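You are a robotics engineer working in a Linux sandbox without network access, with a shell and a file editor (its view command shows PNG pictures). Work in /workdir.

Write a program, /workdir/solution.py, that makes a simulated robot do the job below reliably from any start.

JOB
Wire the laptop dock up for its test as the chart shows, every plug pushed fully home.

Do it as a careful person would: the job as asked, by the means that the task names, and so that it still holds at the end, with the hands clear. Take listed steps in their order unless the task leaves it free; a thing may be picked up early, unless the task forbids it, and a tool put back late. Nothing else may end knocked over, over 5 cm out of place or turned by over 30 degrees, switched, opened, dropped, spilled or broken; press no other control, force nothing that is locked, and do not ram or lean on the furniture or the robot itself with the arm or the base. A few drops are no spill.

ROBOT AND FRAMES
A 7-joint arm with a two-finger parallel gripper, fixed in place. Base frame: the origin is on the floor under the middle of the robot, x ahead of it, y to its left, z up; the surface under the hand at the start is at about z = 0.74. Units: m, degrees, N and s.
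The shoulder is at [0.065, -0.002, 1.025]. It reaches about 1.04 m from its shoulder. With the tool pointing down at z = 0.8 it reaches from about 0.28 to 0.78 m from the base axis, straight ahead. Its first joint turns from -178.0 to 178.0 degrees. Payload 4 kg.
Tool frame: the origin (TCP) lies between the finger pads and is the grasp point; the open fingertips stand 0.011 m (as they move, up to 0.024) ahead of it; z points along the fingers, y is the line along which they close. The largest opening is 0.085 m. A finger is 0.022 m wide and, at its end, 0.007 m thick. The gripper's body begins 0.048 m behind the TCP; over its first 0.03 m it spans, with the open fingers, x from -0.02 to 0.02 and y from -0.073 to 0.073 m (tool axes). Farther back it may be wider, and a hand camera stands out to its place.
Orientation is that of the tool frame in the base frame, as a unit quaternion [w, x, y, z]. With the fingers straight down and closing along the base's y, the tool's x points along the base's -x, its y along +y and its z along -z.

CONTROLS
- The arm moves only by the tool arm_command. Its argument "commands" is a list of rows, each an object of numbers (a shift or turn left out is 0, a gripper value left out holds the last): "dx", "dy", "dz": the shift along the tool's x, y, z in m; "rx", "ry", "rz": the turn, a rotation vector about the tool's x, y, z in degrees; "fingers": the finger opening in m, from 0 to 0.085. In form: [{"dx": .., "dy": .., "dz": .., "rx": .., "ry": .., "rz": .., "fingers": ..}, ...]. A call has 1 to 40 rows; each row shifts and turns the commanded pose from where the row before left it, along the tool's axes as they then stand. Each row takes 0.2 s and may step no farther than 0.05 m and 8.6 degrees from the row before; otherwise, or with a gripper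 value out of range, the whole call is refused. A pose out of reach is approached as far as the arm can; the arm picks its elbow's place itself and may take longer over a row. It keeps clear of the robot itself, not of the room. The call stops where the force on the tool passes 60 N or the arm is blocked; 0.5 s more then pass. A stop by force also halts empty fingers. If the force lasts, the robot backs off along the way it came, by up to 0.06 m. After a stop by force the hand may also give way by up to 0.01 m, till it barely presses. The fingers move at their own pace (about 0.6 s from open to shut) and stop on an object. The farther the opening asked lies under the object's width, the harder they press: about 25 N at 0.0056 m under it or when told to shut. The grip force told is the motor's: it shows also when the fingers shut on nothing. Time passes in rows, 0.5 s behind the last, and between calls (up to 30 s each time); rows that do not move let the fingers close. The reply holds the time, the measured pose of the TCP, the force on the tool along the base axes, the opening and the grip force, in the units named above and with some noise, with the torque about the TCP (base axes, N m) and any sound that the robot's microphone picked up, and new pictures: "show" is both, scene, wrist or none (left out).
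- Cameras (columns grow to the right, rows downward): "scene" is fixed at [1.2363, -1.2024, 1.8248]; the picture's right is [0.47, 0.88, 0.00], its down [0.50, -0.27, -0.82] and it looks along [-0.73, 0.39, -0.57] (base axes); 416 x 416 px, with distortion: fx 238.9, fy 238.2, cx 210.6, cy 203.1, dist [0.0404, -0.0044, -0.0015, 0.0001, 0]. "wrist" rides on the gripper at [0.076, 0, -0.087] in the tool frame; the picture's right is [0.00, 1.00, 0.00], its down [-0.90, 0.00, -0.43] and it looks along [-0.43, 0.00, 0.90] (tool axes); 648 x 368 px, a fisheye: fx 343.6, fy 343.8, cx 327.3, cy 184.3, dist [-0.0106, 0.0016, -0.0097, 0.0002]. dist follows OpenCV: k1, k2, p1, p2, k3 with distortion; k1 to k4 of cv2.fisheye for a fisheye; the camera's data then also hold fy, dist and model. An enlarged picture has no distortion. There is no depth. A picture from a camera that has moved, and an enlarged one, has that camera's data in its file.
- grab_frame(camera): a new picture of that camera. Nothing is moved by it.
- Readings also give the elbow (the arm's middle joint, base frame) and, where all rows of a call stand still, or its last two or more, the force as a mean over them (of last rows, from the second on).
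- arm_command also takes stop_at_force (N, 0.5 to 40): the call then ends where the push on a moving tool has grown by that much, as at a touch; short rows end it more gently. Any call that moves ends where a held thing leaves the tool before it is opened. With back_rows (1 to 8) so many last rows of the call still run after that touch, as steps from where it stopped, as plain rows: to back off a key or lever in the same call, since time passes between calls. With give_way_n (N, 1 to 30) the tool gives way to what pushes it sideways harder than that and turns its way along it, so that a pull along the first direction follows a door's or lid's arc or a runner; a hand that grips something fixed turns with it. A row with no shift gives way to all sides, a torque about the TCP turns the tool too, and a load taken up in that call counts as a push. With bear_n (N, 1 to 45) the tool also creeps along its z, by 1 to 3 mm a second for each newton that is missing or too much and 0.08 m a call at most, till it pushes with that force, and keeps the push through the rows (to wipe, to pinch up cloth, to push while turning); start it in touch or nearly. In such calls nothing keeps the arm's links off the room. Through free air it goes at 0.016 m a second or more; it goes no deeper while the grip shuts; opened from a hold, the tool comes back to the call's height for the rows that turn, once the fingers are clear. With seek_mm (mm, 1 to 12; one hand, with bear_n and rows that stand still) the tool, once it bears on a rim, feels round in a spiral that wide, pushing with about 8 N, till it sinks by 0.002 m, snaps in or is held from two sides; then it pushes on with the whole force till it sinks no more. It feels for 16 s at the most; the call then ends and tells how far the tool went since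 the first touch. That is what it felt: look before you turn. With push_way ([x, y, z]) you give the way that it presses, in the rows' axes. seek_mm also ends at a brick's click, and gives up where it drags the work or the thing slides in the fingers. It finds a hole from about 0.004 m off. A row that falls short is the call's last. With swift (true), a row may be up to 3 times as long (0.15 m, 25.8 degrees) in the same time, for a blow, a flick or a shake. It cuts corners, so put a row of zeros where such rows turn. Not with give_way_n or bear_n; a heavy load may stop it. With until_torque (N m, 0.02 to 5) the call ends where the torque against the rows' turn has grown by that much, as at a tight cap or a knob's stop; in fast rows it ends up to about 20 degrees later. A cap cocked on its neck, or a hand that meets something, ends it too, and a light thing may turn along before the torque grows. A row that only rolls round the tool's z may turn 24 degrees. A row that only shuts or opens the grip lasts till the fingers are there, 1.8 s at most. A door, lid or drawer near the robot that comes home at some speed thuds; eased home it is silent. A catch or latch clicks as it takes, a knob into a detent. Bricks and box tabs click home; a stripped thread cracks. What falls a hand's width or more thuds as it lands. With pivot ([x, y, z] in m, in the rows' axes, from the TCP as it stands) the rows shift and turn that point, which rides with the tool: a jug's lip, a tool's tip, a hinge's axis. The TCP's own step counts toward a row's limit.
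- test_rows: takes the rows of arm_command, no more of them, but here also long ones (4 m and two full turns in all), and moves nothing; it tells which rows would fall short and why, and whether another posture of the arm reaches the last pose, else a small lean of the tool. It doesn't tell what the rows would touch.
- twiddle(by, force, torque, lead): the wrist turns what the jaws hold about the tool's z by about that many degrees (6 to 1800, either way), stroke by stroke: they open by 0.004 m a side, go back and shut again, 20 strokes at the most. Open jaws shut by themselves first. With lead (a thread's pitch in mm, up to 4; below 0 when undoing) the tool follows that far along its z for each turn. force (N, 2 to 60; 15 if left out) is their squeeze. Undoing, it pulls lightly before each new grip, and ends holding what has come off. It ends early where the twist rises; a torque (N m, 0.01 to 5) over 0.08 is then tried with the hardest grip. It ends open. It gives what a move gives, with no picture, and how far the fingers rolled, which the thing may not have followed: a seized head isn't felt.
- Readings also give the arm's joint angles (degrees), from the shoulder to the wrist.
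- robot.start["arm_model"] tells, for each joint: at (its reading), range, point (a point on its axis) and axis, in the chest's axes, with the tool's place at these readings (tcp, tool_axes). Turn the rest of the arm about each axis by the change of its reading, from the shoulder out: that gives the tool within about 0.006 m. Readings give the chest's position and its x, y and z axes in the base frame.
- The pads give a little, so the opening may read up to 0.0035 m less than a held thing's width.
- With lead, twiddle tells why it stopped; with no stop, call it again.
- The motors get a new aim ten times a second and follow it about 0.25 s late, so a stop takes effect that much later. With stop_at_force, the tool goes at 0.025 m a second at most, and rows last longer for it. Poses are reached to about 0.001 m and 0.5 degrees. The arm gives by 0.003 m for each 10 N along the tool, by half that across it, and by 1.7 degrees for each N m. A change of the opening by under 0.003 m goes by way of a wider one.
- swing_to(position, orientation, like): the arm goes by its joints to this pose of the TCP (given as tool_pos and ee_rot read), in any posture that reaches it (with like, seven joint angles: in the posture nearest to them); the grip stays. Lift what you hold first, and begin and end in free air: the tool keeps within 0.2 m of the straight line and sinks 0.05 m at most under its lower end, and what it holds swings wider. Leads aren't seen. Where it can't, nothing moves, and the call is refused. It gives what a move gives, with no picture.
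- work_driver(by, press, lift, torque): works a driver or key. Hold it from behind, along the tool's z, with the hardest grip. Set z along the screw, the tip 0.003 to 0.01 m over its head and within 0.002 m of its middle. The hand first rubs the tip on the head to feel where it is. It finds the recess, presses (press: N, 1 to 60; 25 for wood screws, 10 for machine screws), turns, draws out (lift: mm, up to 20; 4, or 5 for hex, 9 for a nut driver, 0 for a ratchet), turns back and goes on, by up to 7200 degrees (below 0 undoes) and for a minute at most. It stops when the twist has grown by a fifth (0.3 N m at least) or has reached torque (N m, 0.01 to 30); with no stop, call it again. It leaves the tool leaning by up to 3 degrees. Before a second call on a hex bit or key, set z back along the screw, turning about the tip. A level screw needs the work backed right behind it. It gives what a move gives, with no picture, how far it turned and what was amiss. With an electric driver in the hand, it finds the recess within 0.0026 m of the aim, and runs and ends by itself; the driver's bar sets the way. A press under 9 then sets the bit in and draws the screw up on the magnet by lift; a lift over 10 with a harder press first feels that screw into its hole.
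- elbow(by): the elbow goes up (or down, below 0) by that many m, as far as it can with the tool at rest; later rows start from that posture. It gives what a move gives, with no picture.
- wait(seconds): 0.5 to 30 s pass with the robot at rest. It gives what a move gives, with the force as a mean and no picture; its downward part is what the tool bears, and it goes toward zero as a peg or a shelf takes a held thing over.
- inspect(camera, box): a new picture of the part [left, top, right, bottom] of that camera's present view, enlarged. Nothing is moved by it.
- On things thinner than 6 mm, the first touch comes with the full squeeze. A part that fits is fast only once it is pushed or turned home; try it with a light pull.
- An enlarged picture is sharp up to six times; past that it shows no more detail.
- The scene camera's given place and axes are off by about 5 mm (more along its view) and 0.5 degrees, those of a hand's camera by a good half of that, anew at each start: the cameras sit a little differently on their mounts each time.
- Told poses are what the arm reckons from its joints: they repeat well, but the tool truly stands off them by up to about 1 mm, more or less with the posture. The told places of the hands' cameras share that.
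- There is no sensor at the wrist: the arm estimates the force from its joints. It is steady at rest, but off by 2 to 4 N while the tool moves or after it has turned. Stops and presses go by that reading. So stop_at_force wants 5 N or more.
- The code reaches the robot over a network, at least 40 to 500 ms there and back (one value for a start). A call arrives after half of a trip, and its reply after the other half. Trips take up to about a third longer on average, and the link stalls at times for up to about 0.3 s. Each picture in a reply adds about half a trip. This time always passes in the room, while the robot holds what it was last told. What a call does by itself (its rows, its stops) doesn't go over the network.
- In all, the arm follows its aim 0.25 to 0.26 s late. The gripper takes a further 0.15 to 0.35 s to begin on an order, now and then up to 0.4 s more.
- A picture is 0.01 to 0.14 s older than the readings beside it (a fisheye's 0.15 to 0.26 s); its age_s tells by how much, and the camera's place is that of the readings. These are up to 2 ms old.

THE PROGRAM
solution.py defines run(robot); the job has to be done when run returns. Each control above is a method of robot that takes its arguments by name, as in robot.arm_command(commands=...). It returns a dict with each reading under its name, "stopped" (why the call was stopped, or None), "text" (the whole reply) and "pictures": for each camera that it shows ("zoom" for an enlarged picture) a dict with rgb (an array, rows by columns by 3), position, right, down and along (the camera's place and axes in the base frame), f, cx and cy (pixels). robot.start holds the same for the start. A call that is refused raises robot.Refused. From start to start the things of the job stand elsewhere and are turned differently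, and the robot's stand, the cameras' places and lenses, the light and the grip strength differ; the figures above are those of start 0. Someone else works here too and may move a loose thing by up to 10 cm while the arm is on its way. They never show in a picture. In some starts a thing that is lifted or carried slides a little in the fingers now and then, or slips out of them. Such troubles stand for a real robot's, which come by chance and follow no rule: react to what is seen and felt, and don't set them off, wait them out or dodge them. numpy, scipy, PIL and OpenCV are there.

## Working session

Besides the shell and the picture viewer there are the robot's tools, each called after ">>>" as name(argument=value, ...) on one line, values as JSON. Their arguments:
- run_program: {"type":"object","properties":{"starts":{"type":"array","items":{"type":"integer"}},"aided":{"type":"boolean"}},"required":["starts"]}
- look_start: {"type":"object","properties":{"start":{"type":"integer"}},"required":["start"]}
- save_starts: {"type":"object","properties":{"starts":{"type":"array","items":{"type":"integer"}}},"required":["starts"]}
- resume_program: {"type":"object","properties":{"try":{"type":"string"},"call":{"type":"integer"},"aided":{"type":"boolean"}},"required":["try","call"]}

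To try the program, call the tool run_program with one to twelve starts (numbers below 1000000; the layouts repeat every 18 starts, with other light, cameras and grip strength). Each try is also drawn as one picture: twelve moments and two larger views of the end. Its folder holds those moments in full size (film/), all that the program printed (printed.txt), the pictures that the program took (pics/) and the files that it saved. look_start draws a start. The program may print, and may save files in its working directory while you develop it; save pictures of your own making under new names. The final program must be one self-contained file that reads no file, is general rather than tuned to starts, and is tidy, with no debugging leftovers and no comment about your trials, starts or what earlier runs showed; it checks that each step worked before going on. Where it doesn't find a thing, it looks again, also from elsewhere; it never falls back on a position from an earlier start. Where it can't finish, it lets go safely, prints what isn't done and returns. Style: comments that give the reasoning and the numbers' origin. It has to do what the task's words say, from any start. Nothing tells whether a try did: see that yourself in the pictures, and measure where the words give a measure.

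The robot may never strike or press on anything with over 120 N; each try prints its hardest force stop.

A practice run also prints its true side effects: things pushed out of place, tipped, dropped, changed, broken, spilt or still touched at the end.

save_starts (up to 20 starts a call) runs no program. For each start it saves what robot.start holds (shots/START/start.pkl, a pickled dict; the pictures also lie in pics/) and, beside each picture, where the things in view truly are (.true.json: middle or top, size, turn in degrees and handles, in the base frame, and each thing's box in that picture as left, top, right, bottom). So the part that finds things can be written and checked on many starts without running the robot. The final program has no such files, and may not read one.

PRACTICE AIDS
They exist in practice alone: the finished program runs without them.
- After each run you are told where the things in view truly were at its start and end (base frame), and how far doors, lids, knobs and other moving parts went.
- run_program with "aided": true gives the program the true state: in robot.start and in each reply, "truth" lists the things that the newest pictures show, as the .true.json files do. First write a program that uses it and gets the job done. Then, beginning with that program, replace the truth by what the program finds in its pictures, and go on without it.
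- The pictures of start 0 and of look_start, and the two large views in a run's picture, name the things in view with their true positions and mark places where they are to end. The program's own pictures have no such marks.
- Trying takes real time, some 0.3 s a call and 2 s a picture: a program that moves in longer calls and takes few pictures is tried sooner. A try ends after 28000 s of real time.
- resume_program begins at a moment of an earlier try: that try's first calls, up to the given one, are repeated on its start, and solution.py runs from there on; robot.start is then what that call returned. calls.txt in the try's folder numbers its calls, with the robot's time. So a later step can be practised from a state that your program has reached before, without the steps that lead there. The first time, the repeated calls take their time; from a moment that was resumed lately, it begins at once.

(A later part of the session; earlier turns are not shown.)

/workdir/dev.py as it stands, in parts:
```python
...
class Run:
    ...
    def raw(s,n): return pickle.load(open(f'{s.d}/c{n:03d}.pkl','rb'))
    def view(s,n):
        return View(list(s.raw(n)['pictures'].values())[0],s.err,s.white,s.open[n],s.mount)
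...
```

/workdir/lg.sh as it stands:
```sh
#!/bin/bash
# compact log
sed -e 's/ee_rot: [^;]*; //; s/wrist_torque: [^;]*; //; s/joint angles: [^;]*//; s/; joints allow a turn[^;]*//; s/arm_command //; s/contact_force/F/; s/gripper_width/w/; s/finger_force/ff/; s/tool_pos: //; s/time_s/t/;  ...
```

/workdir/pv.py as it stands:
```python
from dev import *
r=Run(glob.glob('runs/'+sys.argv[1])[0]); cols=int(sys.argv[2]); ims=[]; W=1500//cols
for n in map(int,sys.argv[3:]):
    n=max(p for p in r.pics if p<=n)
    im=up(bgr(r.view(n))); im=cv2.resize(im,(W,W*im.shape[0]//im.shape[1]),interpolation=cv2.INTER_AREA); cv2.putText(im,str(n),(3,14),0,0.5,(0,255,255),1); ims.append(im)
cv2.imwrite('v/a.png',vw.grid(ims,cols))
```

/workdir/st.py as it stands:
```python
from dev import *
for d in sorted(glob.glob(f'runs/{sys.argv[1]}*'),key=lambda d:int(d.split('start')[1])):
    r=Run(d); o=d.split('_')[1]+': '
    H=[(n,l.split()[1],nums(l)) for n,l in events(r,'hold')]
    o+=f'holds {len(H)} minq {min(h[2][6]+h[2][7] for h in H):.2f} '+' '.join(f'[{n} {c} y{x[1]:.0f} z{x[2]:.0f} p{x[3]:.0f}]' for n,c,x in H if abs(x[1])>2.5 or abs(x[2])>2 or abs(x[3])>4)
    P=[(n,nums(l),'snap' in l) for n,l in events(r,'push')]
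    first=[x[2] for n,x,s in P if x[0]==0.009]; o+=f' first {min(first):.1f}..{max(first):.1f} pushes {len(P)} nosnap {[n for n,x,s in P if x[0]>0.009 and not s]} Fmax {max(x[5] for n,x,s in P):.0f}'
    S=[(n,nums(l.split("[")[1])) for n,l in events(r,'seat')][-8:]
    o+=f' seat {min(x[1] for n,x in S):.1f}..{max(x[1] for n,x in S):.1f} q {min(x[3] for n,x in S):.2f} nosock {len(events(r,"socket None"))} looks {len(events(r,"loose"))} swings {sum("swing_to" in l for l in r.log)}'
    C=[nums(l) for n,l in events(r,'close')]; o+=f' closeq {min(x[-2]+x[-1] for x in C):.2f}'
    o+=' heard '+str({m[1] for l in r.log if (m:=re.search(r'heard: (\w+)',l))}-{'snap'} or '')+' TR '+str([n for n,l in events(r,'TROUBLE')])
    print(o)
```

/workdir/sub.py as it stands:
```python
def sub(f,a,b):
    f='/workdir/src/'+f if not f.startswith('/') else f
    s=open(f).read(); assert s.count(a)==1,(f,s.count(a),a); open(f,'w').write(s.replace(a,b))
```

```bash
cd /workdir && python3 - <<'EOF'
from sub import sub
sub('/workdir/st.py',"q {min(x[3] for n,x in S):.2f}","sk {max(abs(x[3]) for n,x in S):.1f} q {min(x[4] for n,x in S):.2f}")
EOF
python3 st.py 022; for s in 108 110 102; do ./lg.sh runs/022_start$s 130 | grep -E '^# .*(seat|ROW|real)'; done
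```

```text
start100: holds 8 minq 1.84 [140 black y2 z-1 p4] [159 red y-1 z2 p2] first 4.0..6.7 pushes 16 nosnap [] Fmax 20 seat 0.6..1.6 sk 0.1 q 0.91 nosock 0 looks 14 swings 15 closeq 1.95 heard  TR []
start101: holds 8 minq 1.78  first 3.9..7.0 pushes 16 nosnap [] Fmax 18 seat 0.4..1.1 sk 0.1 q 0.90 nosock 0 looks 12 swings 15 closeq 1.97 heard  TR []
start102: holds 8 minq 1.84 [182 black y3 z-1 p1] first 4.1..7.0 pushes 16 nosnap [] Fmax 19 seat 0.3..1.1 sk 0.1 q 0.94 nosock 0 looks 15 swings 48 closeq 1.98 heard  TR []
start103: holds 8 minq 1.84  first 3.7..6.1 pushes 16 nosnap [] Fmax 22 seat -0.3..0.5 sk 0.2 q 0.87 nosock 0 looks 14 swings 17 closeq 1.97 heard  TR []
start104: holds 8 minq 1.84  first 3.7..6.8 pushes 16 nosnap [] Fmax 21 seat -1.0..0.9 sk 0.1 q 0.89 nosock 0 looks 15 swings 19 closeq 1.97 heard  TR []
start105: holds 8 minq 1.79  first 4.5..6.7 pushes 16 nosnap [] Fmax 21 seat -0.1..0.9 sk 0.2 q 0.94 nosock 0 looks 14 swings 22 closeq 1.97 heard  TR []
start106: holds 8 minq 1.79  first 3.8..6.7 pushes 16 nosnap [] Fmax 20 seat 0.4..0.9 sk 0.3 q 0.93 nosock 0 looks 15 swings 20 closeq 1.98 heard  TR []
start107: holds 8 minq 1.84  first 4.0..7.0 pushes 16 nosnap [] Fmax 19 seat -0.2..0.9 sk 0.1 q 0.87 nosock 0 looks 12 swings 15 closeq 1.97 heard  TR []
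start108: holds 8 minq 1.83  first 4.0..6.9 pushes 16 nosnap [] Fmax 19 seat 0.2..1.5 sk 0.2 q 0.80 nosock 0 looks 15 swings 73 closeq 1.98 heard  TR []
start109: holds 8 minq 1.84  first 4.0..6.6 pushes 16 nosnap [] Fmax 20 seat -0.1..0.3 sk 0.3 q 0.88 nosock 0 looks 14 swings 12 closeq 1.97 heard  TR []
start110: holds 8 minq 1.84  first 4.1..6.9 pushes 16 nosnap [] Fmax 19 seat 0.3..1.3 sk 0.1 q 0.91 nosock 0 looks 25 swings 48 closeq 1.92 heard  TR []
start111: holds 8 minq 1.84  first 4.1..6.2 pushes 16 nosnap [] Fmax 22 seat 0.2..1.4 sk 0.3 q 0.91 nosock 0 looks 16 swings 29 closeq 1.99 heard  TR []
# [28] ROW [0.2154 0.5905 0.7401] 89.834 [ 0.0003 -0.002   0.0022] [0.1684 0.0374 0.0304] [1.0817 1.0024 0.9159]
# [61] seat dock NET [0.2396 0.7294 0.022 ] 0.0766 1.0 1.0
# [92] seat switch 2 [0.3559 0.6023 0.0039] 0.0531 1.0 1.0
# [118] seat dock DATA [ 0.4386  0.7363 -0.2617] -0.052 0.9828 1.0
# [149] seat disk DATA [ 0.2605  1.3237 -0.2897] 0.0354 1.0 1.0
# [175] seat monitor VIDEO [-0.3876  0.2602  0.1377] -0.1225 0.9127 1.0
# [206] seat dock POWER [ 0.2268  0.8604 -0.074 ] 0.0447 1.0 1.0
# [237] seat dock VIDEO [0.3203 1.8868 0.266 ] 0.0853 1.0 1.0
# [264] seat supply 19 V [-0.1103  1.2839  0.0388] 0.1842 0.9528 1.0
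# [271] seat monitor VIDEO [-0.2567  0.2003  0.1818] -0.1377 0.881 1.0
# [273] seat switch 2 [0.0483 0.5041 0.0162] 0.0683 0.9714 1.0
# [275] seat dock NET [0.3754 0.9221 0.0131] 0.0453 1.0 1.0
# [277] seat dock VIDEO [-0.1354  0.737   0.2606] 0.0586 1.0 1.0
# [279] seat dock POWER [-0.1163  0.9038 -0.2027] -0.0016 1.0 1.0
# [281] seat dock DATA [ 0.4586  0.966  -0.2584] -0.1698 0.8034 1.0
# [288] seat disk DATA [ 0.3084  0.9976 -0.3555] 0.0242 0.9914 1.0
# [292] seat supply 19 V [-0.2076  1.4908 -0.202 ] 0.0881 1.0 1.0
# [295] real seconds 695.059 cpu 29.9773
# [18] ROW [0.4985 0.4065 0.7399] 44.9941 [ 0.0005  0.0022 -0.0005] [ 0.0334 -0.0269 -0.0967] [1.0905 1.001  0.9085]
# [55] seat dock NET [ 0.0715  0.6353 -0.1365] 0.0602 1.0 1.0
# [94] seat dock DATA [ 0.1359  0.3371 -0.2515] 0.0275 0.9828 1.0
# [128] seat disk DATA [-0.1404  0.5476 -0.3442] -0.0992 0.9655 1.0
# [170] seat dock VIDEO [-0.1533  0.5287  0.0578] 0.0399 1.0 1.0
# [191] seat switch 2 [-0.914   0.2852 -0.0694] -0.0053 1.0 1.0
# [212] seat monitor VIDEO [-0.2755  0.5323  0.1235] 0.0087 0.9206 1.0
# [231] seat dock POWER [-0.1256  0.2103 -0.1976] 0.0475 1.0 1.0
# [255] seat supply 19 V [-0.2477  0.4797  0.0361] 0.1421 0.9259 1.0
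# [262] seat monitor VIDEO [-0.4422  0.4843  0.1375] -0.0204 0.9127 1.0
# [264] seat switch 2 [-0.3312  0.4534 -0.1721] 0.018 1.0 1.0
# [266] seat dock NET [-0.4764  0.6775 -0.1224] -0.0625 1.0 1.0
# [268] seat dock VIDEO [-0.2231  0.5646  0.14  ] -0.0295 1.0 1.0
# [270] seat dock POWER [-0.0911  0.3482 -0.1802] 0.0147 1.0 1.0
# [272] seat dock DATA [ 0.0494  0.266  -0.2635] 0.0339 0.9828 1.0
# [274] seat disk DATA [ 0.2279  0.6949 -0.1973] -0.1129 1.0 1.0
# [281] seat supply 19 V [-0.3571  1.2828  0.0061] -0.1076 0.9907 1.0
# [282] real seconds 693.4114 cpu 34.4518
# [28] ROW [0.4988 0.2642 0.7397] 44.9565 [ 0.0007  0.0002 -0.0031] [ 0.5474  0.0501 -0.0833] [1.0326 1.0061 0.9613]
# [61] seat dock NET [-0.0611  0.6542  0.0358] 0.1412 0.981 1.0
# [84] seat switch 2 [-0.0416  0.8731  0.0321] 0.1704 1.0 1.0
# [112] seat dock DATA [ 0.215   1.4311 -0.2411] -0.0093 0.9828 1.0
# [143] seat disk DATA [-0.0649  1.0048 -0.2474] -0.0557 1.0 1.0
# [169] seat dock VIDEO [-0.1739  0.4348  0.0722] 0.0393 0.9921 1.0
# [190] seat monitor VIDEO [0.2187 1.227  0.1192] -0.0306 0.9524 1.0
# [211] seat dock POWER [-0.1057  0.4891 -0.002 ] -0.0339 1.0 1.0
# [235] seat supply 19 V [-0.4502  0.9419  0.055 ] -0.0339 0.9259 1.0
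# [242] seat monitor VIDEO [0.2356 0.9756 0.1647] -0.0375 0.9444 1.0
# [244] seat switch 2 [0.3107 0.7854 0.031 ] 0.1402 1.0 1.0
# [246] seat dock NET [-0.1198  0.7572  0.0215] 0.0721 1.0 1.0
# [248] seat dock VIDEO [-0.2437  0.6516  0.1782] 0.0344 0.9921 1.0
# [250] seat dock POWER [-0.1813  0.2678 -0.1357] -0.0167 1.0 1.0
# [252] seat dock DATA [ 0.0943  0.6807 -0.297 ] 0.0753 1.0 1.0
# [254] seat disk DATA [-0.1592  0.7907 -0.2933] -0.1454 1.0 1.0
# [261] seat supply 19 V [-0.3716  1.087   0.0309] -0.0695 0.9722 1.0
# [262] real seconds 673.7328 cpu 27.7148
```

>>> run_program(starts=[1012,1013,1014,1015,1016,1017,1018,1019,1020,1021,1022,1023])

```text
start 1012: the program ran to its end; ended at 497 s after 223 calls; force stops 0; side effects: none; picture: runs/023_start1012/film.png
truly, at the start (base frame, m): yellow network lead middle [0.332, 0.401, 0.743]; yellow network plug middle [0.348, 0.477, 0.746], turned -40.0 degrees; yellow network plug middle [0.405, 0.429, 0.746], turned -40.0 degrees; black video lead middle [0.23, 0.373, 0.742]; black video plug middle [0.253, 0.544, 0.745], turned -61.0 degrees; black video plug middle [0.387, 0.302, 0.745], turned -60.0 degrees; blue data lead middle [0.429, 0.184, 0.743]; blue data plug middle [0.433, 0.267, 0.745], turned -37.0 degrees; blue data plug middle [0.507, 0.211, 0.745], turned -37.0 degrees; red power lead middle [0.391, 0.17, 0.731]; red power plug middle [0.374, 0.347, 0.746], turned -50.0 degrees; red power plug middle [0.564, 0.124, 0.746], turned -48.0 degrees; blue banded hard disk middle [0.718, -0.049, 0.796], turned -45.0 degrees; red banded hard disk middle [0.747, -0.078, 0.796], turned -45.0 degrees; grooved wall middle [0.654, -0.216, 0.771], turned -45.0 degrees; grooved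 wall middle [0.698, -0.172, 0.771], turned -45.0 degrees
truly, at the end (base frame, m): yellow network lead middle [0.368, 0.427, 0.776]; yellow network plug middle [0.39, 0.501, 0.782], turned -45.0 degrees; yellow network plug middle [0.443, 0.448, 0.782], turned -45.0 degrees; black video lead middle [0.302, 0.438, 0.756]; black video plug middle [0.276, 0.608, 0.782], turned -45.0 degrees; black video plug middle [0.471, 0.412, 0.782], turned -45.0 degrees; blue data lead middle [0.522, 0.266, 0.777]; blue data plug middle [0.537, 0.347, 0.782], turned -45.0 degrees; blue data plug middle [0.603, 0.281, 0.782], turned -45.0 degrees; red power lead middle [0.534, 0.204, 0.757]; red power plug middle [0.504, 0.38, 0.782], turned -45.0 degrees; red power plug middle [0.712, 0.173, 0.782], turned -45.0 degrees; wiring chart middle [0.708, 0.475, 0.915], turned -37.0 degrees
All eight plugs are home.

start 1013: the program ran to its end; ended at 678 s after 286 calls; force stops 0; side effects: none; picture: runs/023_start1013/film.png
truly, at the start (base frame, m): yellow network lead middle [0.123, 0.473, 0.743]; yellow network plug middle [0.087, 0.541, 0.746], turned -1.0 degrees; yellow network plug middle [0.162, 0.541, 0.746], turned 0.0 degrees; black video lead middle [0.032, 0.378, 0.742]; black video plug middle [-0.075, 0.515, 0.745], turned -15.0 degrees; black video plug middle [0.193, 0.442, 0.745], turned -15.0 degrees; blue data lead middle [0.291, 0.38, 0.746]; blue data plug middle [0.257, 0.456, 0.746], turned -10.0 degrees; blue data plug middle [0.349, 0.439, 0.746], turned -9.0 degrees; red power lead middle [0.369, 0.407, 0.742]; red power plug middle [0.238, 0.531, 0.745], turned -8.0 degrees; red power plug middle [0.528, 0.491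, 0.745], turned -8.0 degrees; wiring chart middle [0.173, 0.784, 0.915], turned -6.0 degrees
truly, at the end (base frame, m): yellow network lead middle [0.108, 0.512, 0.776]; yellow network plug middle [0.071, 0.58, 0.782], turned 0.0 degrees; yellow network plug middle [0.146, 0.58, 0.782], turned 0.0 degrees; black video lead middle [0.053, 0.474, 0.756]; black video plug middle [-0.085, 0.575, 0.782], turned 0.0 degrees; black video plug middle [0.192, 0.575, 0.782], turned 0.0 degrees; blue data lead middle [0.331, 0.507, 0.777]; blue data plug middle [0.284, 0.575, 0.782], turned 0.0 degrees; blue data plug middle [0.377, 0.575, 0.782], turned 0.0 degrees; red power lead middle [0.385, 0.472, 0.757]; red power plug middle [0.238, 0.575, 0.782], turned 0.0 degrees; red power plug middle [0.531, 0.575, 0.782], turned 0.0 degrees; wiring chart middle [0.173, 0.784, 0.915], turned -6.0 degrees
All eight plugs are home.

start 1014: the program ran to its end; ended at 526 s after 218 calls; force stops 0; side effects: none; picture: runs/023_start1014/film.png
truly, at the start (base frame, m): yellow network lead middle [0.373, 0.429, 0.743]; yellow network plug middle [0.397, 0.503, 0.746], turned -47.0 degrees; yellow network plug middle [0.448, 0.448, 0.746], turned -47.0 degrees; black video lead middle [0.314, 0.426, 0.742]; black video plug middle [0.278, 0.595, 0.745], turned -41.0 degrees; black video plug middle [0.486, 0.413, 0.745], turned -41.0 degrees; blue data lead middle [0.549, 0.266, 0.743]; blue data plug middle [0.56, 0.348, 0.745], turned -41.0 degrees; blue data plug middle [0.629, 0.287, 0.745], turned -41.0 degrees; red power lead middle [0.501, 0.147, 0.738]; red power plug middle [0.409, 0.302, 0.745], turned -24.0 degrees; red power plug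 middle [0.676, 0.183, 0.745], turned -24.0 degrees; blue banded hard disk middle [0.753, -0.013, 0.796], turned -45.0 degrees; red banded hard disk middle [0.783, -0.043, 0.796], turned -45.0 degrees; grooved wall middle [0.733, -0.136, 0.771], turned -45.0 degrees
truly, at the end (base frame, m): yellow network lead middle [0.403, 0.462, 0.776]; yellow network plug middle [0.425, 0.537, 0.782], turned -45.0 degrees; yellow network plug middle [0.478, 0.484, 0.782], turned -45.0 degrees; black video lead middle [0.338, 0.474, 0.758]; black video plug middle [0.311, 0.643, 0.783], turned -45.0 degrees; black video plug middle [0.507, 0.448, 0.782], turned -45.0 degrees; blue data lead middle [0.557, 0.301, 0.777]; blue data plug middle [0.572, 0.382, 0.782], turned -45.0 degrees; blue data plug middle [0.638, 0.317, 0.782], turned -45.0 degrees; red power lead middle [0.57, 0.239, 0.757]; red power plug middle [0.54, 0.415, 0.782], turned -45.0 degrees; red power plug middle [0.747, 0.208, 0.782], turned -45.0 degrees; wiring chart middle [0.712, 0.568, 0.915], turned -49.0 degrees
All eight plugs are home.

start 1015: the program ran to its end; ended at 428 s after 214 calls; force stops 0; side effects: none; picture: runs/023_start1015/film.png
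truly, at the start (base frame, m): yellow network lead middle [0.368, 0.337, 0.743]; yellow network plug middle [0.367, 0.415, 0.746], turned -28.0 degrees; yellow network plug middle [0.434, 0.38, 0.746], turned -28.0 degrees; black video lead middle [0.27, 0.358, 0.742]; black video plug middle [0.284, 0.53, 0.745], turned -58.0 degrees; black video plug middle [0.431, 0.295, 0.745], turned -58.0 degrees; blue data lead middle [0.535, 0.156, 0.743]; blue data plug middle [0.534, 0.238, 0.745], turned -33.0 degrees; blue data plug middle [0.612, 0.187, 0.745], turned -33.0 degrees; red power lead middle [0.543, 0.131, 0.742]; red power plug middle [0.534, 0.311, 0.745], turned -52.0 degrees; red power plug middle [0.716, 0.082, 0.745], turned -52.0 degrees; blue port board middle [0.046, 0.657, 0.758], turned -45.0 degrees
truly, at the end (base frame, m): yellow network lead middle [0.403, 0.392, 0.776]; yellow network plug middle [0.425, 0.466, 0.782], turned -45.0 degrees; yellow network plug middle [0.478, 0.413, 0.782], turned -45.0 degrees; black video lead middle [0.338, 0.403, 0.757]; black video plug middle [0.311, 0.573, 0.783], turned -45.0 degrees; black video plug middle [0.507, 0.377, 0.782], turned -45.0 degrees; blue data lead middle [0.557, 0.231, 0.777]; blue data plug middle [0.572, 0.312, 0.782], turned -45.0 degrees; blue data plug middle [0.638, 0.246, 0.782], turned -45.0 degrees; red power lead middle [0.57, 0.169, 0.757]; red power plug middle [0.54, 0.345, 0.782], turned -45.0 degrees; red power plug middle [0.747, 0.137, 0.782], turned -45.0 degrees; wiring chart middle [0.665, 0.503, 0.915], turned -47.0 degrees
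All eight plugs are home.

start 1016: the program ran to its end; ended at 543 s after 258 calls; force stops 0; side effects: none; picture: runs/023_start1016/film.png
truly, at the start (base frame, m): yellow network lead middle [0.44, 0.321, 0.743]; yellow network plug middle [0.443, 0.399, 0.746], turned -31.0 degrees; yellow network plug middle [0.508, 0.36, 0.746], turned -31.0 degrees; black video lead middle [0.375, 0.346, 0.742]; black video plug middle [0.334, 0.514, 0.745], turned -40.0 degrees; black video plug middle [0.548, 0.337, 0.745], turned -40.0 degrees; blue data lead middle [0.614, 0.194, 0.743]; blue data plug middle [0.627, 0.276, 0.745], turned -44.0 degrees; blue data plug middle [0.695, 0.211, 0.745], turned -44.0 degrees; red power lead middle [0.551, 0.108, 0.74]; red power plug middle [0.564, 0.287, 0.745], turned -59.0 degrees; wiring chart middle [0.731, 0.554, 0.915], turned -45.0 degrees
truly, at the end (base frame, m): yellow network lead middle [0.474, 0.391, 0.775]; yellow network plug middle [0.496, 0.466, 0.782], turned -45.0 degrees; yellow network plug middle [0.549, 0.413, 0.782], turned -45.0 degrees; black video lead middle [0.409, 0.403, 0.758]; black video plug middle [0.382, 0.573, 0.783], turned -45.0 degrees; black video plug middle [0.578, 0.377, 0.782], turned -45.0 degrees; blue data lead middle [0.628, 0.231, 0.777]; blue data plug middle [0.643, 0.312, 0.782], turned -45.0 degrees; blue data plug middle [0.709, 0.246, 0.782], turned -45.0 degrees; red power lead middle [0.641, 0.168, 0.757]; red power plug middle [0.61, 0.344, 0.782], turned -45.0 degrees; red power plug middle [0.818, 0.137, 0.782], turned -45.0 degrees; wiring chart middle [0.731, 0.554, 0.915], turned -45.0 degrees
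All eight plugs are home.

start 1017: the program ran to its end; ended at 500 s after 239 calls; force stops 0; side effects: none; picture: runs/023_start1017/film.png
truly, at the start (base frame, m): yellow network lead middle [0.345, 0.272, 0.744]; yellow network plug middle [0.358, 0.344, 0.747], turned -42.0 degrees; yellow network plug middle [0.421, 0.305, 0.746], turned -42.0 degrees; black video lead middle [0.306, 0.295, 0.744]; black video plug middle [0.278, 0.465, 0.745], turned -44.0 degrees; black video plug middle [0.475, 0.27, 0.745], turned -44.0 degrees; blue data lead middle [0.5, 0.125, 0.743]; blue data plug middle [0.541, 0.197, 0.745], turned -64.0 degrees; blue data plug middle [0.582, 0.113, 0.745], turned -64.0 degrees; red power lead middle [0.514, 0.028, 0.742]; red power plug middle [0.457, 0.199, 0.745], turned -36.0 degrees; red power plug middle [0.694, 0.027, 0.745], turned -36.0 degrees; blue banded hard disk middle [0.753, -0.155, 0.796], turned -45.0 degrees
truly, at the end (base frame, m): yellow network lead middle [0.403, 0.322, 0.772]; yellow network plug middle [0.425, 0.395, 0.782], turned -45.0 degrees; yellow network plug middle [0.478, 0.342, 0.782], turned -45.0 degrees; black video lead middle [0.35, 0.339, 0.766]; black video plug middle [0.311, 0.502, 0.782], turned -45.0 degrees; black video plug middle [0.507, 0.306, 0.782], turned -45.0 degrees; blue data lead middle [0.557, 0.16, 0.777]; blue data plug middle [0.572, 0.241, 0.782], turned -45.0 degrees; blue data plug middle [0.638, 0.175, 0.782], turned -45.0 degrees; red power lead middle [0.57, 0.098, 0.757]; red power plug middle [0.54, 0.274, 0.782], turned -45.0 degrees; red power plug middle [0.747, 0.067, 0.782], turned -45.0 degrees; wiring chart middle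 [0.711, 0.405, 0.915], turned -51.0 degrees
All eight plugs are home.

start 1018: the program ran to its end; ended at 445 s after 226 calls; force stops 0; side effects: none; picture: runs/023_start1018/film.png
truly, at the start (base frame, m): yellow network lead middle [0.28, 0.381, 0.743]; yellow network plug middle [0.307, 0.454, 0.746], turned -49.0 degrees; yellow network plug middle [0.357, 0.398, 0.746], turned -48.0 degrees; black video lead middle [0.217, 0.369, 0.737]; black video plug middle [0.193, 0.54, 0.745], turned -46.0 degrees; black video plug middle [0.387, 0.342, 0.745], turned -46.0 degrees; blue data lead middle [0.495, 0.203, 0.743]; blue data plug middle [0.526, 0.28, 0.745], turned -56.0 degrees; blue data plug middle [0.578, 0.203, 0.745], turned -56.0 degrees; red power lead middle [0.444, 0.121, 0.732]; red power plug middle [0.391, 0.292, 0.746], turned -39.0 degrees
truly, at the end (base frame, m): yellow network lead middle [0.368, 0.427, 0.776]; yellow network plug middle [0.39, 0.501, 0.782], turned -45.0 degrees; yellow network plug middle [0.443, 0.448, 0.782], turned -45.0 degrees; black video lead middle [0.302, 0.438, 0.756]; black video plug middle [0.276, 0.608, 0.782], turned -45.0 degrees; black video plug middle [0.471, 0.412, 0.782], turned -45.0 degrees; blue data lead middle [0.522, 0.266, 0.777]; blue data plug middle [0.537, 0.347, 0.782], turned -45.0 degrees; blue data plug middle [0.603, 0.281, 0.782], turned -45.0 degrees; red power lead middle [0.534, 0.204, 0.757]; red power plug middle [0.504, 0.38, 0.782], turned -45.0 degrees; red power plug middle [0.712, 0.173, 0.782], turned -45.0 degrees; wiring chart middle [0.586, 0.6, 0.915], turned -44.0 degrees
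All eight plugs are home.

start 1019: the program ran to its end; ended at 570 s after 249 calls; force stops 0; side effects: none; picture: runs/023_start1019/film.png
truly, at the start (base frame, m): yellow network lead middle [0.263, 0.251, 0.745]; yellow network plug middle [0.292, 0.323, 0.746], turned -51.0 degrees; yellow network plug middle [0.34, 0.265, 0.747], turned -52.0 degrees; black video lead middle [0.237, 0.311, 0.743]; black video plug middle [0.209, 0.482, 0.745], turned -44.0 degrees; black video plug middle [0.408, 0.289, 0.745], turned -44.0 degrees; blue data lead middle [0.431, 0.074, 0.743]; blue data plug middle [0.416, 0.154, 0.745], turned -25.0 degrees; blue data plug middle [0.5, 0.119, 0.745], turned -23.0 degrees; red power lead middle [0.442, 0.046, 0.742]; red power plug middle [0.44, 0.226, 0.745], turned -50.0 degrees; red power plug middle [0.613, -0.009, 0.745], turned -54.0 degrees; wiring chart middle [0.643, 0.417, 0.915], turned -43.0 degrees
truly, at the end (base frame, m): yellow network lead middle [0.333, 0.321, 0.774]; yellow network plug middle [0.354, 0.395, 0.782], turned -45.0 degrees; yellow network plug middle [0.407, 0.342, 0.782], turned -45.0 degrees; black video lead middle [0.273, 0.346, 0.769]; black video plug middle [0.24, 0.502, 0.783], turned -45.0 degrees; black video plug middle [0.436, 0.306, 0.782], turned -45.0 degrees; blue data lead middle [0.486, 0.16, 0.777]; blue data plug middle [0.501, 0.241, 0.782], turned -45.0 degrees; blue data plug middle [0.567, 0.175, 0.782], turned -45.0 degrees; red power lead middle [0.5, 0.097, 0.757]; red power plug middle [0.469, 0.274, 0.782], turned -45.0 degrees; red power plug middle [0.676, 0.067, 0.782], turned -45.0 degrees; wiring chart middle [0.643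, 0.417, 0.915], turned -43.0 degrees
All eight plugs are home.

start 1020: the program ran to its end; ended at 564 s after 265 calls; force stops 0; side effects: none; picture: runs/023_start1020/film.png
truly, at the start (base frame, m): yellow network lead middle [0.327, 0.243, 0.743]; yellow network plug middle [0.303, 0.317, 0.746], turned -11.0 degrees; yellow network plug middle [0.377, 0.303, 0.746], turned -11.0 degrees; black video lead middle [0.219, 0.254, 0.742]; black video plug middle [0.24, 0.425, 0.745], turned -60.0 degrees; black video plug middle [0.378, 0.185, 0.745], turned -60.0 degrees; blue data lead middle [0.495, 0.093, 0.743]; blue data plug middle [0.51, 0.174, 0.745], turned -45.0 degrees; red power lead middle [0.46, -0.044, 0.731]; red power plug middle [0.38, 0.118, 0.746], turned -29.0 degrees; red power plug middle [0.637, -0.024, 0.745], turned -29.0 degrees; wiring chart middle [0.701, 0.335, 0.915], turned -38.0 degrees
truly, at the end (base frame, m): yellow network lead middle [0.368, 0.285, 0.776]; yellow network plug middle [0.39, 0.36, 0.782], turned -45.0 degrees; yellow network plug middle [0.443, 0.307, 0.782], turned -45.0 degrees; black video lead middle [0.303, 0.297, 0.758]; black video plug middle [0.276, 0.467, 0.783], turned -45.0 degrees; black video plug middle [0.472, 0.271, 0.782], turned -45.0 degrees; blue data lead middle [0.521, 0.125, 0.777]; blue data plug middle [0.537, 0.206, 0.782], turned -45.0 degrees; blue data plug middle [0.603, 0.14, 0.782], turned -45.0 degrees; red power lead middle [0.534, 0.063, 0.757]; red power plug middle [0.504, 0.238, 0.782], turned -45.0 degrees; red power plug middle [0.712, 0.031, 0.782], turned -45.0 degrees; wiring chart middle [0.701, 0.335, 0.915], turned -38.0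 degrees
All eight plugs are home.

start 1021: the program ran to its end; ended at 46 s after 27 calls; force stops 0; side effects: none; picture: runs/023_start1021/film.png
truly, at the start (base frame, m): yellow network lead middle [0.326, 0.402, 0.743]; yellow network plug middle [0.355, 0.474, 0.746], turned -50.0 degrees; yellow network plug middle [0.403, 0.417, 0.746], turned -50.0 degrees; black video lead middle [0.214, 0.403, 0.742]; black video plug middle [0.235, 0.574, 0.745], turned -60.0 degrees; black video plug middle [0.372, 0.333, 0.745], turned -60.0 degrees; blue data lead middle [0.501, 0.213, 0.743]; blue data plug middle [0.507, 0.295, 0.745], turned -39.0 degrees; blue data plug middle [0.58, 0.237, 0.745], turned -39.0 degrees; red power lead middle [0.488, 0.15, 0.742]; red power plug middle [0.448, 0.325, 0.745], turned -42.0 degrees; red power plug middle [0.667, 0.13, 0.745], turned -42.0 degrees; blue banded hard disk middle [0.718, -0.049, 0.796], turned -45.0 degrees; red banded hard disk middle [0.747, -0.078, 0.796], turned -45.0 degrees
truly, at the end (base frame, m): yellow network lead middle [0.326, 0.402, 0.743]; yellow network plug middle [0.355, 0.474, 0.746], turned -50.0 degrees; yellow network plug middle [0.403, 0.417, 0.746], turned -50.0 degrees; black video lead middle [0.214, 0.403, 0.742]; black video plug middle [0.235, 0.574, 0.745], turned -60.0 degrees; black video plug middle [0.372, 0.333, 0.745], turned -60.0 degrees; blue data lead middle [0.501, 0.213, 0.743]; blue data plug middle [0.507, 0.295, 0.745], turned -39.0 degrees; blue data plug middle [0.58, 0.237, 0.745], turned -39.0 degrees; red power lead middle [0.488, 0.15, 0.742]; red power plug middle [0.448, 0.325, 0.745], turned -42.0 degrees; red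 power plug middle [0.667, 0.13, 0.745], turned -42.0 degrees; wiring chart middle [0.647, 0.557, 0.915], turned -46.0 degrees
Stopped: the chart could not be read.
Not done: all plugs

start 1022: the program ran to its end; ended at 452 s after 218 calls; force stops 0; side effects: none; picture: runs/023_start1022/film.png
truly, at the start (base frame, m): yellow network lead middle [0.349, 0.463, 0.743]; yellow network plug middle [0.358, 0.54, 0.746], turned -35.0 degrees; yellow network plug middle [0.419, 0.497, 0.746], turned -35.0 degrees; black video lead middle [0.29, 0.438, 0.742]; black video plug middle [0.266, 0.609, 0.745], turned -45.0 degrees; black video plug middle [0.461, 0.412, 0.745], turned -45.0 degrees; blue data lead middle [0.523, 0.278, 0.743]; blue data plug middle [0.532, 0.36, 0.745], turned -40.0 degrees; blue data plug middle [0.603, 0.3, 0.745], turned -40.0 degrees; red power lead middle [0.497, 0.209, 0.742]; red power plug middle [0.508, 0.389, 0.745], turned -58.0 degrees; red power plug middle [0.663, 0.14, 0.745], turned -58.0 degrees
truly, at the end (base frame, m): yellow network lead middle [0.403, 0.462, 0.776]; yellow network plug middle [0.425, 0.537, 0.782], turned -45.0 degrees; yellow network plug middle [0.478, 0.484, 0.782], turned -45.0 degrees; black video lead middle [0.337, 0.474, 0.756]; black video plug middle [0.311, 0.644, 0.781], turned -45.0 degrees; black video plug middle [0.507, 0.448, 0.782], turned -45.0 degrees; blue data lead middle [0.557, 0.302, 0.778]; blue data plug middle [0.572, 0.383, 0.782], turned -45.0 degrees; blue data plug middle [0.638, 0.317, 0.782], turned -45.0 degrees; red power lead middle [0.57, 0.24, 0.757]; red power plug middle [0.54, 0.415, 0.782], turned -45.0 degrees; red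 power plug middle [0.747, 0.208, 0.782], turned -45.0 degrees; wiring chart middle [0.661, 0.57, 0.915], turned -40.0 degrees
All eight plugs are home.

start 1023: the program ran to its end; ended at 446 s after 226 calls; force stops 0; side effects: none; picture: runs/023_start1023/film.png
truly, at the start (base frame, m): yellow network lead middle [0.364, 0.365, 0.743]; yellow network plug middle [0.343, 0.44, 0.746], turned -13.0 degrees; yellow network plug middle [0.416, 0.423, 0.746], turned -13.0 degrees; black video lead middle [0.307, 0.364, 0.742]; black video plug middle [0.29, 0.536, 0.745], turned -48.0 degrees; black video plug middle [0.477, 0.331, 0.745], turned -48.0 degrees; blue data lead middle [0.515, 0.217, 0.743]; blue data plug middle [0.547, 0.293, 0.745], turned -57.0 degrees; blue data plug middle [0.597, 0.215, 0.745], turned -57.0 degrees; red power lead middle [0.497, 0.087, 0.735]; red power plug middle [0.469, 0.264, 0.745], turned -46.0 degrees; red power plug middle [0.674, 0.054, 0.745], turned -46.0 degrees; blue banded hard disk middle [0.753, -0.084, 0.796], turned -45.0 degrees; red banded hard disk middle [0.783, -0.114, 0.796], turned -45.0 degrees; grooved wall middle [0.733, -0.207, 0.771], turned -45.0 degrees; drive rack middle [0.798, -0.129, 0.752], turned -45.0 degrees
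truly, at the end (base frame, m): yellow network lead middle [0.403, 0.391, 0.776]; yellow network plug middle [0.425, 0.466, 0.782], turned -45.0 degrees; yellow network plug middle [0.478, 0.413, 0.782], turned -45.0 degrees; black video lead middle [0.338, 0.403, 0.756]; black video plug middle [0.311, 0.573, 0.782], turned -45.0 degrees; black video plug middle [0.507, 0.377, 0.782], turned -45.0 degrees; blue data lead middle [0.557, 0.231, 0.777]; blue data plug middle [0.572, 0.312, 0.782], turned -45.0 degrees; blue data plug middle [0.638, 0.246, 0.782], turned -45.0 degrees; red power lead middle [0.57, 0.169, 0.757]; red power plug middle [0.54, 0.345, 0.782], turned -45.0 degrees; red power plug middle [0.747, 0.137, 0.782], turned -45.0 degrees; wiring chart middle [0.68, 0.51, 0.915], turned -52.0 degrees
All eight plugs are home.
```

```bash
cd /workdir && python3 st.py 023
```

```text
start1012: holds 8 minq 1.88  first 4.5..7.3 pushes 16 nosnap [] Fmax 19 seat 0.5..1.0 sk 0.2 q 0.90 nosock 0 looks 15 swings 18 closeq 1.96 heard  TR []
start1013: holds 8 minq 1.84  first 4.1..6.8 pushes 16 nosnap [] Fmax 22 seat 0.1..0.9 sk 0.2 q 0.96 nosock 0 looks 14 swings 66 closeq 1.96 heard  TR []
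start1014: holds 8 minq 1.84 [136 black y1 z-2 p1] first 4.4..6.7 pushes 16 nosnap [] Fmax 20 seat 0.2..0.9 sk 0.2 q 0.96 nosock 0 looks 15 swings 14 closeq 1.98 heard  TR []
start1015: holds 8 minq 1.84  first 3.9..6.8 pushes 16 nosnap [] Fmax 19 seat 0.1..0.9 sk 0.2 q 0.94 nosock 0 looks 12 swings 15 closeq 1.75 heard  TR []
start1016: holds 8 minq 1.84  first 3.6..6.9 pushes 16 nosnap [] Fmax 18 seat 0.2..2.2 sk 0.6 q 0.71 nosock 0 looks 21 swings 37 closeq 1.98 heard  TR []
start1017: holds 8 minq 1.76  first 4.3..6.9 pushes 16 nosnap [] Fmax 20 seat 0.4..1.1 sk 0.1 q 0.88 nosock 0 looks 14 swings 33 closeq 2.00 heard  TR []
start1018: holds 8 minq 1.84  first 3.8..6.9 pushes 16 nosnap [] Fmax 20 seat 0.3..1.1 sk 0.2 q 0.94 nosock 0 looks 14 swings 22 closeq 1.97 heard  TR []
start1019: holds 8 minq 1.82  first 3.9..7.2 pushes 16 nosnap [] Fmax 19 seat 0.5..1.0 sk 0.2 q 0.97 nosock 0 looks 12 swings 43 closeq 1.74 heard  TR []
start1020: holds 9 minq 1.81 [102 blue y-3 z2 p-1] [133 blue y-3 z2 p-1] [159 black y2 z-2 p-0] [185 black y2 z-2 p1] first 1.9..6.5 pushes 17 nosnap [] Fmax 22 seat 0.2..0.8 sk 0.3 q 0.92 nosock 0 looks 15 swings 47 closeq 1.94 heard  TR []Traceback (most recent call last):
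  File "/workdir/st.py", line 5, in <module>
    o+=f'holds {len(H)} minq {min(h[2][6]+h[2][7] for h in H):.2f} '+' '.join(f'[{n} {c} y{x[1]:.0f} z{x[2]:.0f} p{x[3]:.0f}]' for n,c,x in H if abs(x[1])>2.5 or abs(x[2])>2 or abs(x[3])>4)
                              ~~~^^^^^^^^^^^^^^^^^^^^^^^^^^^^
ValueError: min() iterable argument is empty
```

```bash
cd /workdir && ./lg.sh runs/023_start1021 170 | grep -E '^#'; python3 pv.py 023_start1021 2 17 18 20 23
```

```text
# [4] match_row 0.7511 [0.4943 0.4008 0.742 ]
# [6] calib 4 [ 2.2263  1.646   0.0232 -0.2715  0.0098 -0.1093 -0.0372  0.004   0.0677  0.1582] 0.0 0.0
# [8] calib 8 [ 3.2549  3.1327 -0.02   -0.1602  0.0147  1.0828  4.1561 -0.0532  0.0565  0.202 ] 0.0 0.0
# [10] calib 12 [ 0.0495 -0.1013 -0.0649 -0.0927  0.0452  1.1682  4.2247 -0.0543  0.0101  0.2596] 0.0 0.0
# [12] calib 16 [-0.3703  0.5576 -0.059  -0.004   0.6621  1.0046  4.2285 -0.1236  0.0223  0.2754] 0.0 0.0
# [14] calib 20 [ 0.2583  0.0873 -0.0365 -0.0101  0.4734  0.8655  4.3758 -0.1926  0.0281  0.2699] 0.0 0.0
# [16] calib 24 [ 0.0788  0.0117  0.0016 -0.0241  0.4869  0.694   4.4063 -0.234   0.0093  0.2762] 0.0 0.0
# [16] ROW [0.4998 0.4061 0.74  ] 44.9911 [0.0005 0.0007 0.0044] [-0.234   0.0093  0.2762] [1.0353 1.01   0.9547]
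# [24] chart teal 0.7383 [84]
# [27] real seconds 62.0365 cpu 4.5592
```

View /workdir/v/a.png

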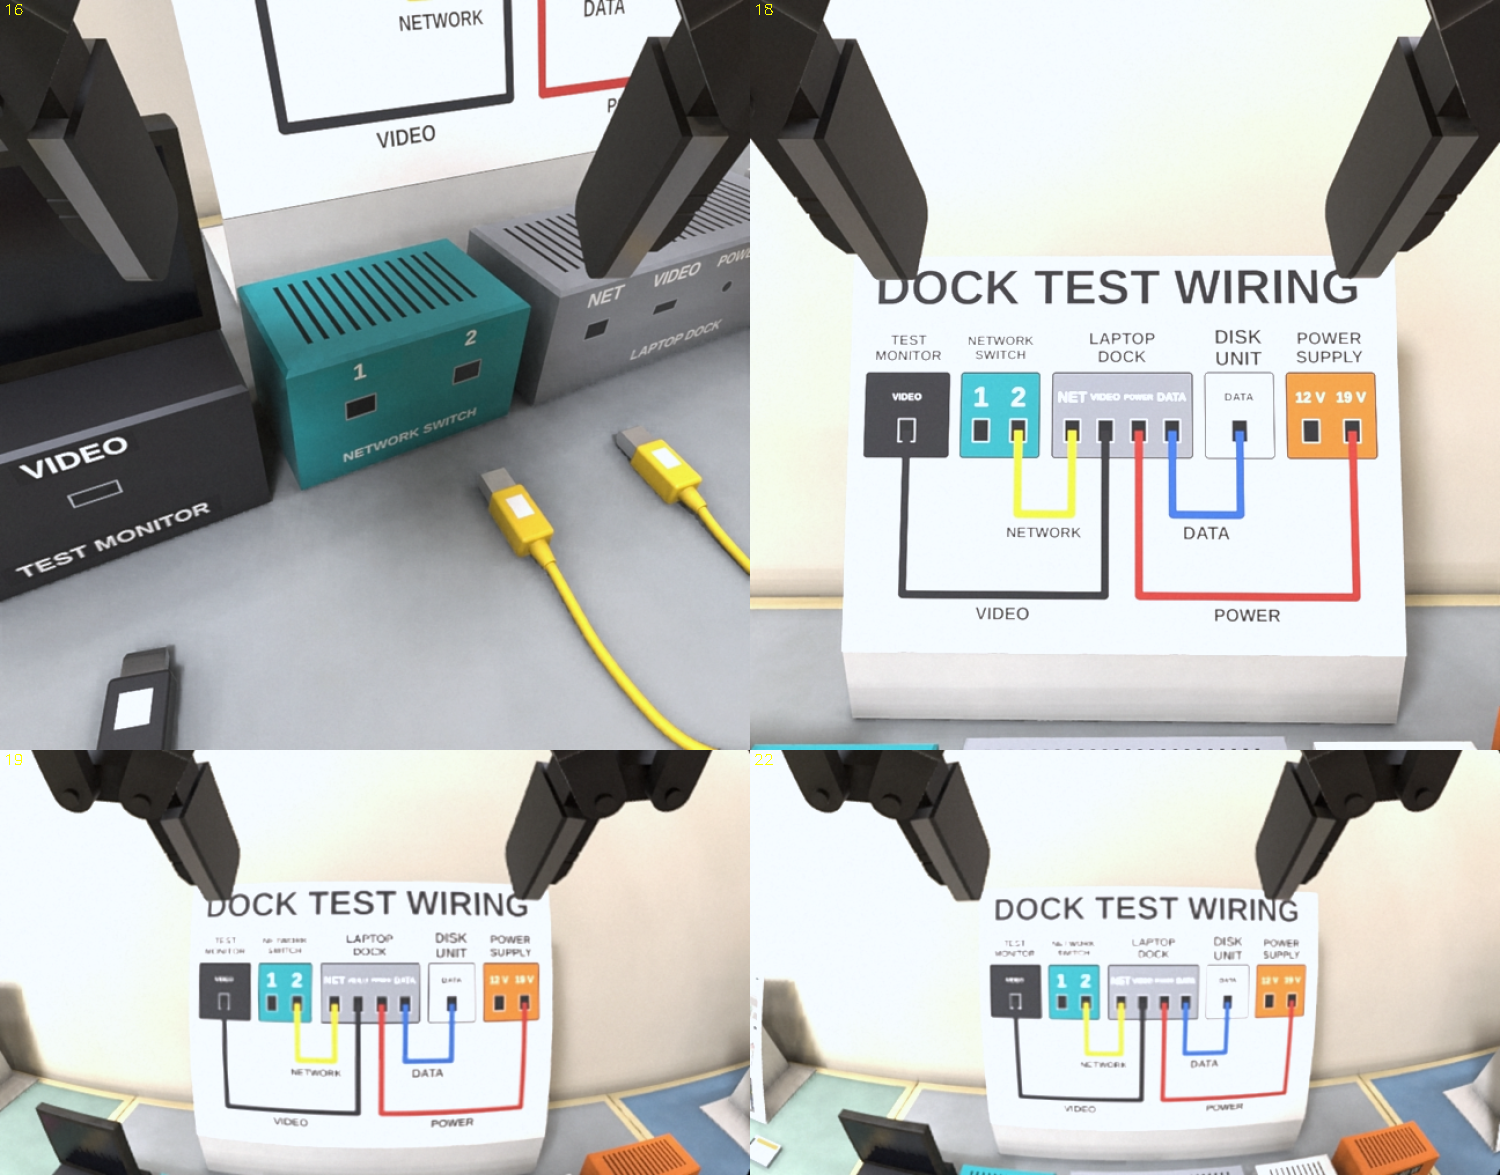

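```bash
cd /workdir && cat > t29.py <<'EOF'
from dev import *
r=Run('runs/023_start1021'); v=r.view(18); H=cv2.cvtColor(v.smooth,cv2.COLOR_RGB2HSV)[::-1,::-1]; raw=r.raw(18)['pictures']['zoom']['rgb'][::-1,::-1]; k=H.shape[0]/750
for n,(x,y) in dict(yellow=(268,490),yel_in=(268,450),teal=(220,450),orange=(548,450),red=(605,500),red_in=(603,450),blue=(422,490),white=(300,570)).items():
    print(n,H[int(y*k),int(x*k)],raw[int(y*k),int(x*k)])
EOF
python3 t29.py; ls shots | tr '\n' ' '
```

```text
yellow [ 62.0861   0.6815 251.116 ] [254 254  74]
yel_in [ 62.2444   0.6868 251.4014] [253 253  72]
teal [185.8413   0.6499 217.5763] [ 80 208 209]
orange [ 31.       0.681  246.1969] [255 168  76]
red [  1.7349   0.6503 237.3021] [249  89  79]
red_in [  2.0739   0.6568 239.9401] [250  89  80]
blue [219.9061   0.6538 245.9398] [ 88 141 238]
white [222.5854   0.078  265.8315] [254 254 254]
0 1 10 11 12 13 14 15 16 17 2 3 4 5 6 7 8 9 
```

>>> save_starts(starts=[2000,2001,2002,2003,2004,2005,2006,2007,2008,2009,2010,2011,2012,2013,2014,2015,2016,2017,2018,2019])

```text
shots/2000: start.pkl, pics/000_scene.true.json, pics/000_wrist.true.json
shots/2001: start.pkl, pics/000_scene.true.json, pics/000_wrist.true.json
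shots/2002: start.pkl, pics/000_scene.true.json, pics/000_wrist.true.json
shots/2003: start.pkl, pics/000_scene.true.json, pics/000_wrist.true.json
shots/2004: start.pkl, pics/000_scene.true.json, pics/000_wrist.true.json
shots/2005: start.pkl, pics/000_scene.true.json, pics/000_wrist.true.json
shots/2006: start.pkl, pics/000_scene.true.json, pics/000_wrist.true.json
shots/2007: start.pkl, pics/000_scene.true.json, pics/000_wrist.true.json
shots/2008: start.pkl, pics/000_scene.true.json, pics/000_wrist.true.json
shots/2009: start.pkl, pics/000_scene.true.json, pics/000_wrist.true.json
shots/2010: start.pkl, pics/000_scene.true.json, pics/000_wrist.true.json
shots/2011: start.pkl, pics/000_scene.true.json, pics/000_wrist.true.json
shots/2012: start.pkl, pics/000_scene.true.json, pics/000_wrist.true.json
shots/2013: start.pkl, pics/000_scene.true.json, pics/000_wrist.true.json
shots/2014: start.pkl, pics/000_scene.true.json, pics/000_wrist.true.json
shots/2015: start.pkl, pics/000_scene.true.json, pics/000_wrist.true.json
shots/2016: start.pkl, pics/000_scene.true.json, pics/000_wrist.true.json
shots/2017: start.pkl, pics/000_scene.true.json, pics/000_wrist.true.json
shots/2018: start.pkl, pics/000_scene.true.json, pics/000_wrist.true.json
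shots/2019: start.pkl, pics/000_scene.true.json, pics/000_wrist.true.json
```

>>> save_starts(starts=[2020,2021,2022,2023,2024,2025,2026,2027,2028,2029,2030,2031,2032,2033,2034,2035,2036,2037,2038,2039])

```text
shots/2020: start.pkl, pics/000_scene.true.json, pics/000_wrist.true.json
shots/2021: start.pkl, pics/000_scene.true.json, pics/000_wrist.true.json
shots/2022: start.pkl, pics/000_scene.true.json, pics/000_wrist.true.json
shots/2023: start.pkl, pics/000_scene.true.json, pics/000_wrist.true.json
shots/2024: start.pkl, pics/000_scene.true.json, pics/000_wrist.true.json
shots/2025: start.pkl, pics/000_scene.true.json, pics/000_wrist.true.json
shots/2026: start.pkl, pics/000_scene.true.json, pics/000_wrist.true.json
shots/2027: start.pkl, pics/000_scene.true.json, pics/000_wrist.true.json
shots/2028: start.pkl, pics/000_scene.true.json, pics/000_wrist.true.json
shots/2029: start.pkl, pics/000_scene.true.json, pics/000_wrist.true.json
shots/2030: start.pkl, pics/000_scene.true.json, pics/000_wrist.true.json
shots/2031: start.pkl, pics/000_scene.true.json, pics/000_wrist.true.json
shots/2032: start.pkl, pics/000_scene.true.json, pics/000_wrist.true.json
shots/2033: start.pkl, pics/000_scene.true.json, pics/000_wrist.true.json
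shots/2034: start.pkl, pics/000_scene.true.json, pics/000_wrist.true.json
shots/2035: start.pkl, pics/000_scene.true.json, pics/000_wrist.true.json
shots/2036: start.pkl, pics/000_scene.true.json, pics/000_wrist.true.json
shots/2037: start.pkl, pics/000_scene.true.json, pics/000_wrist.true.json
shots/2038: start.pkl, pics/000_scene.true.json, pics/000_wrist.true.json
shots/2039: start.pkl, pics/000_scene.true.json, pics/000_wrist.true.json
```

>>> save_starts(starts=[2040,2041,2042,2043,2044,2045,2046,2047,2048,2049,2050,2051,2052,2053,2054,2055,2056,2057,2058,2059])

```text
shots/2040: start.pkl, pics/000_scene.true.json, pics/000_wrist.true.json
shots/2041: start.pkl, pics/000_scene.true.json, pics/000_wrist.true.json
shots/2042: start.pkl, pics/000_scene.true.json, pics/000_wrist.true.json
shots/2043: start.pkl, pics/000_scene.true.json, pics/000_wrist.true.json
shots/2044: start.pkl, pics/000_scene.true.json, pics/000_wrist.true.json
shots/2045: start.pkl, pics/000_scene.true.json, pics/000_wrist.true.json
shots/2046: start.pkl, pics/000_scene.true.json, pics/000_wrist.true.json
shots/2047: start.pkl, pics/000_scene.true.json, pics/000_wrist.true.json
shots/2048: start.pkl, pics/000_scene.true.json, pics/000_wrist.true.json
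shots/2049: start.pkl, pics/000_scene.true.json, pics/000_wrist.true.json
shots/2050: start.pkl, pics/000_scene.true.json, pics/000_wrist.true.json
shots/2051: start.pkl, pics/000_scene.true.json, pics/000_wrist.true.json
shots/2052: start.pkl, pics/000_scene.true.json, pics/000_wrist.true.json
shots/2053: start.pkl, pics/000_scene.true.json, pics/000_wrist.true.json
shots/2054: start.pkl, pics/000_scene.true.json, pics/000_wrist.true.json
shots/2055: start.pkl, pics/000_scene.true.json, pics/000_wrist.true.json
shots/2056: start.pkl, pics/000_scene.true.json, pics/000_wrist.true.json
shots/2057: start.pkl, pics/000_scene.true.json, pics/000_wrist.true.json
shots/2058: start.pkl, pics/000_scene.true.json, pics/000_wrist.true.json
shots/2059: start.pkl, pics/000_scene.true.json, pics/000_wrist.true.json
```

>>> save_starts(starts=[2060,2061,2062,2063,2064,2065,2066,2067,2068,2069,2070,2071,2072,2073,2074,2075,2076,2077,2078,2079])

```text
shots/2060: start.pkl, pics/000_scene.true.json, pics/000_wrist.true.json
shots/2061: start.pkl, pics/000_scene.true.json, pics/000_wrist.true.json
shots/2062: start.pkl, pics/000_scene.true.json, pics/000_wrist.true.json
shots/2063: start.pkl, pics/000_scene.true.json, pics/000_wrist.true.json
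shots/2064: start.pkl, pics/000_scene.true.json, pics/000_wrist.true.json
shots/2065: start.pkl, pics/000_scene.true.json, pics/000_wrist.true.json
shots/2066: start.pkl, pics/000_scene.true.json, pics/000_wrist.true.json
shots/2067: start.pkl, pics/000_scene.true.json, pics/000_wrist.true.json
shots/2068: start.pkl, pics/000_scene.true.json, pics/000_wrist.true.json
shots/2069: start.pkl, pics/000_scene.true.json, pics/000_wrist.true.json
shots/2070: start.pkl, pics/000_scene.true.json, pics/000_wrist.true.json
shots/2071: start.pkl, pics/000_scene.true.json, pics/000_wrist.true.json
shots/2072: start.pkl, pics/000_scene.true.json, pics/000_wrist.true.json
shots/2073: start.pkl, pics/000_scene.true.json, pics/000_wrist.true.json
shots/2074: start.pkl, pics/000_scene.true.json, pics/000_wrist.true.json
shots/2075: start.pkl, pics/000_scene.true.json, pics/000_wrist.true.json
shots/2076: start.pkl, pics/000_scene.true.json, pics/000_wrist.true.json
shots/2077: start.pkl, pics/000_scene.true.json, pics/000_wrist.true.json
shots/2078: start.pkl, pics/000_scene.true.json, pics/000_wrist.true.json
shots/2079: start.pkl, pics/000_scene.true.json, pics/000_wrist.true.json
```

>>> save_starts(starts=[2080,2081,2082,2083,2084,2085,2086,2087,2088,2089,2090,2091,2092,2093,2094,2095,2096,2097,2098,2099])

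```text
shots/2080: start.pkl, pics/000_scene.true.json, pics/000_wrist.true.json
shots/2081: start.pkl, pics/000_scene.true.json, pics/000_wrist.true.json
shots/2082: start.pkl, pics/000_scene.true.json, pics/000_wrist.true.json
shots/2083: start.pkl, pics/000_scene.true.json, pics/000_wrist.true.json
shots/2084: start.pkl, pics/000_scene.true.json, pics/000_wrist.true.json
shots/2085: start.pkl, pics/000_scene.true.json, pics/000_wrist.true.json
shots/2086: start.pkl, pics/000_scene.true.json, pics/000_wrist.true.json
shots/2087: start.pkl, pics/000_scene.true.json, pics/000_wrist.true.json
shots/2088: start.pkl, pics/000_scene.true.json, pics/000_wrist.true.json
shots/2089: start.pkl, pics/000_scene.true.json, pics/000_wrist.true.json
shots/2090: start.pkl, pics/000_scene.true.json, pics/000_wrist.true.json
shots/2091: start.pkl, pics/000_scene.true.json, pics/000_wrist.true.json
shots/2092: start.pkl, pics/000_scene.true.json, pics/000_wrist.true.json
shots/2093: start.pkl, pics/000_scene.true.json, pics/000_wrist.true.json
shots/2094: start.pkl, pics/000_scene.true.json, pics/000_wrist.true.json
shots/2095: start.pkl, pics/000_scene.true.json, pics/000_wrist.true.json
shots/2096: start.pkl, pics/000_scene.true.json, pics/000_wrist.true.json
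shots/2097: start.pkl, pics/000_scene.true.json, pics/000_wrist.true.json
shots/2098: start.pkl, pics/000_scene.true.json, pics/000_wrist.true.json
shots/2099: start.pkl, pics/000_scene.true.json, pics/000_wrist.true.json
```

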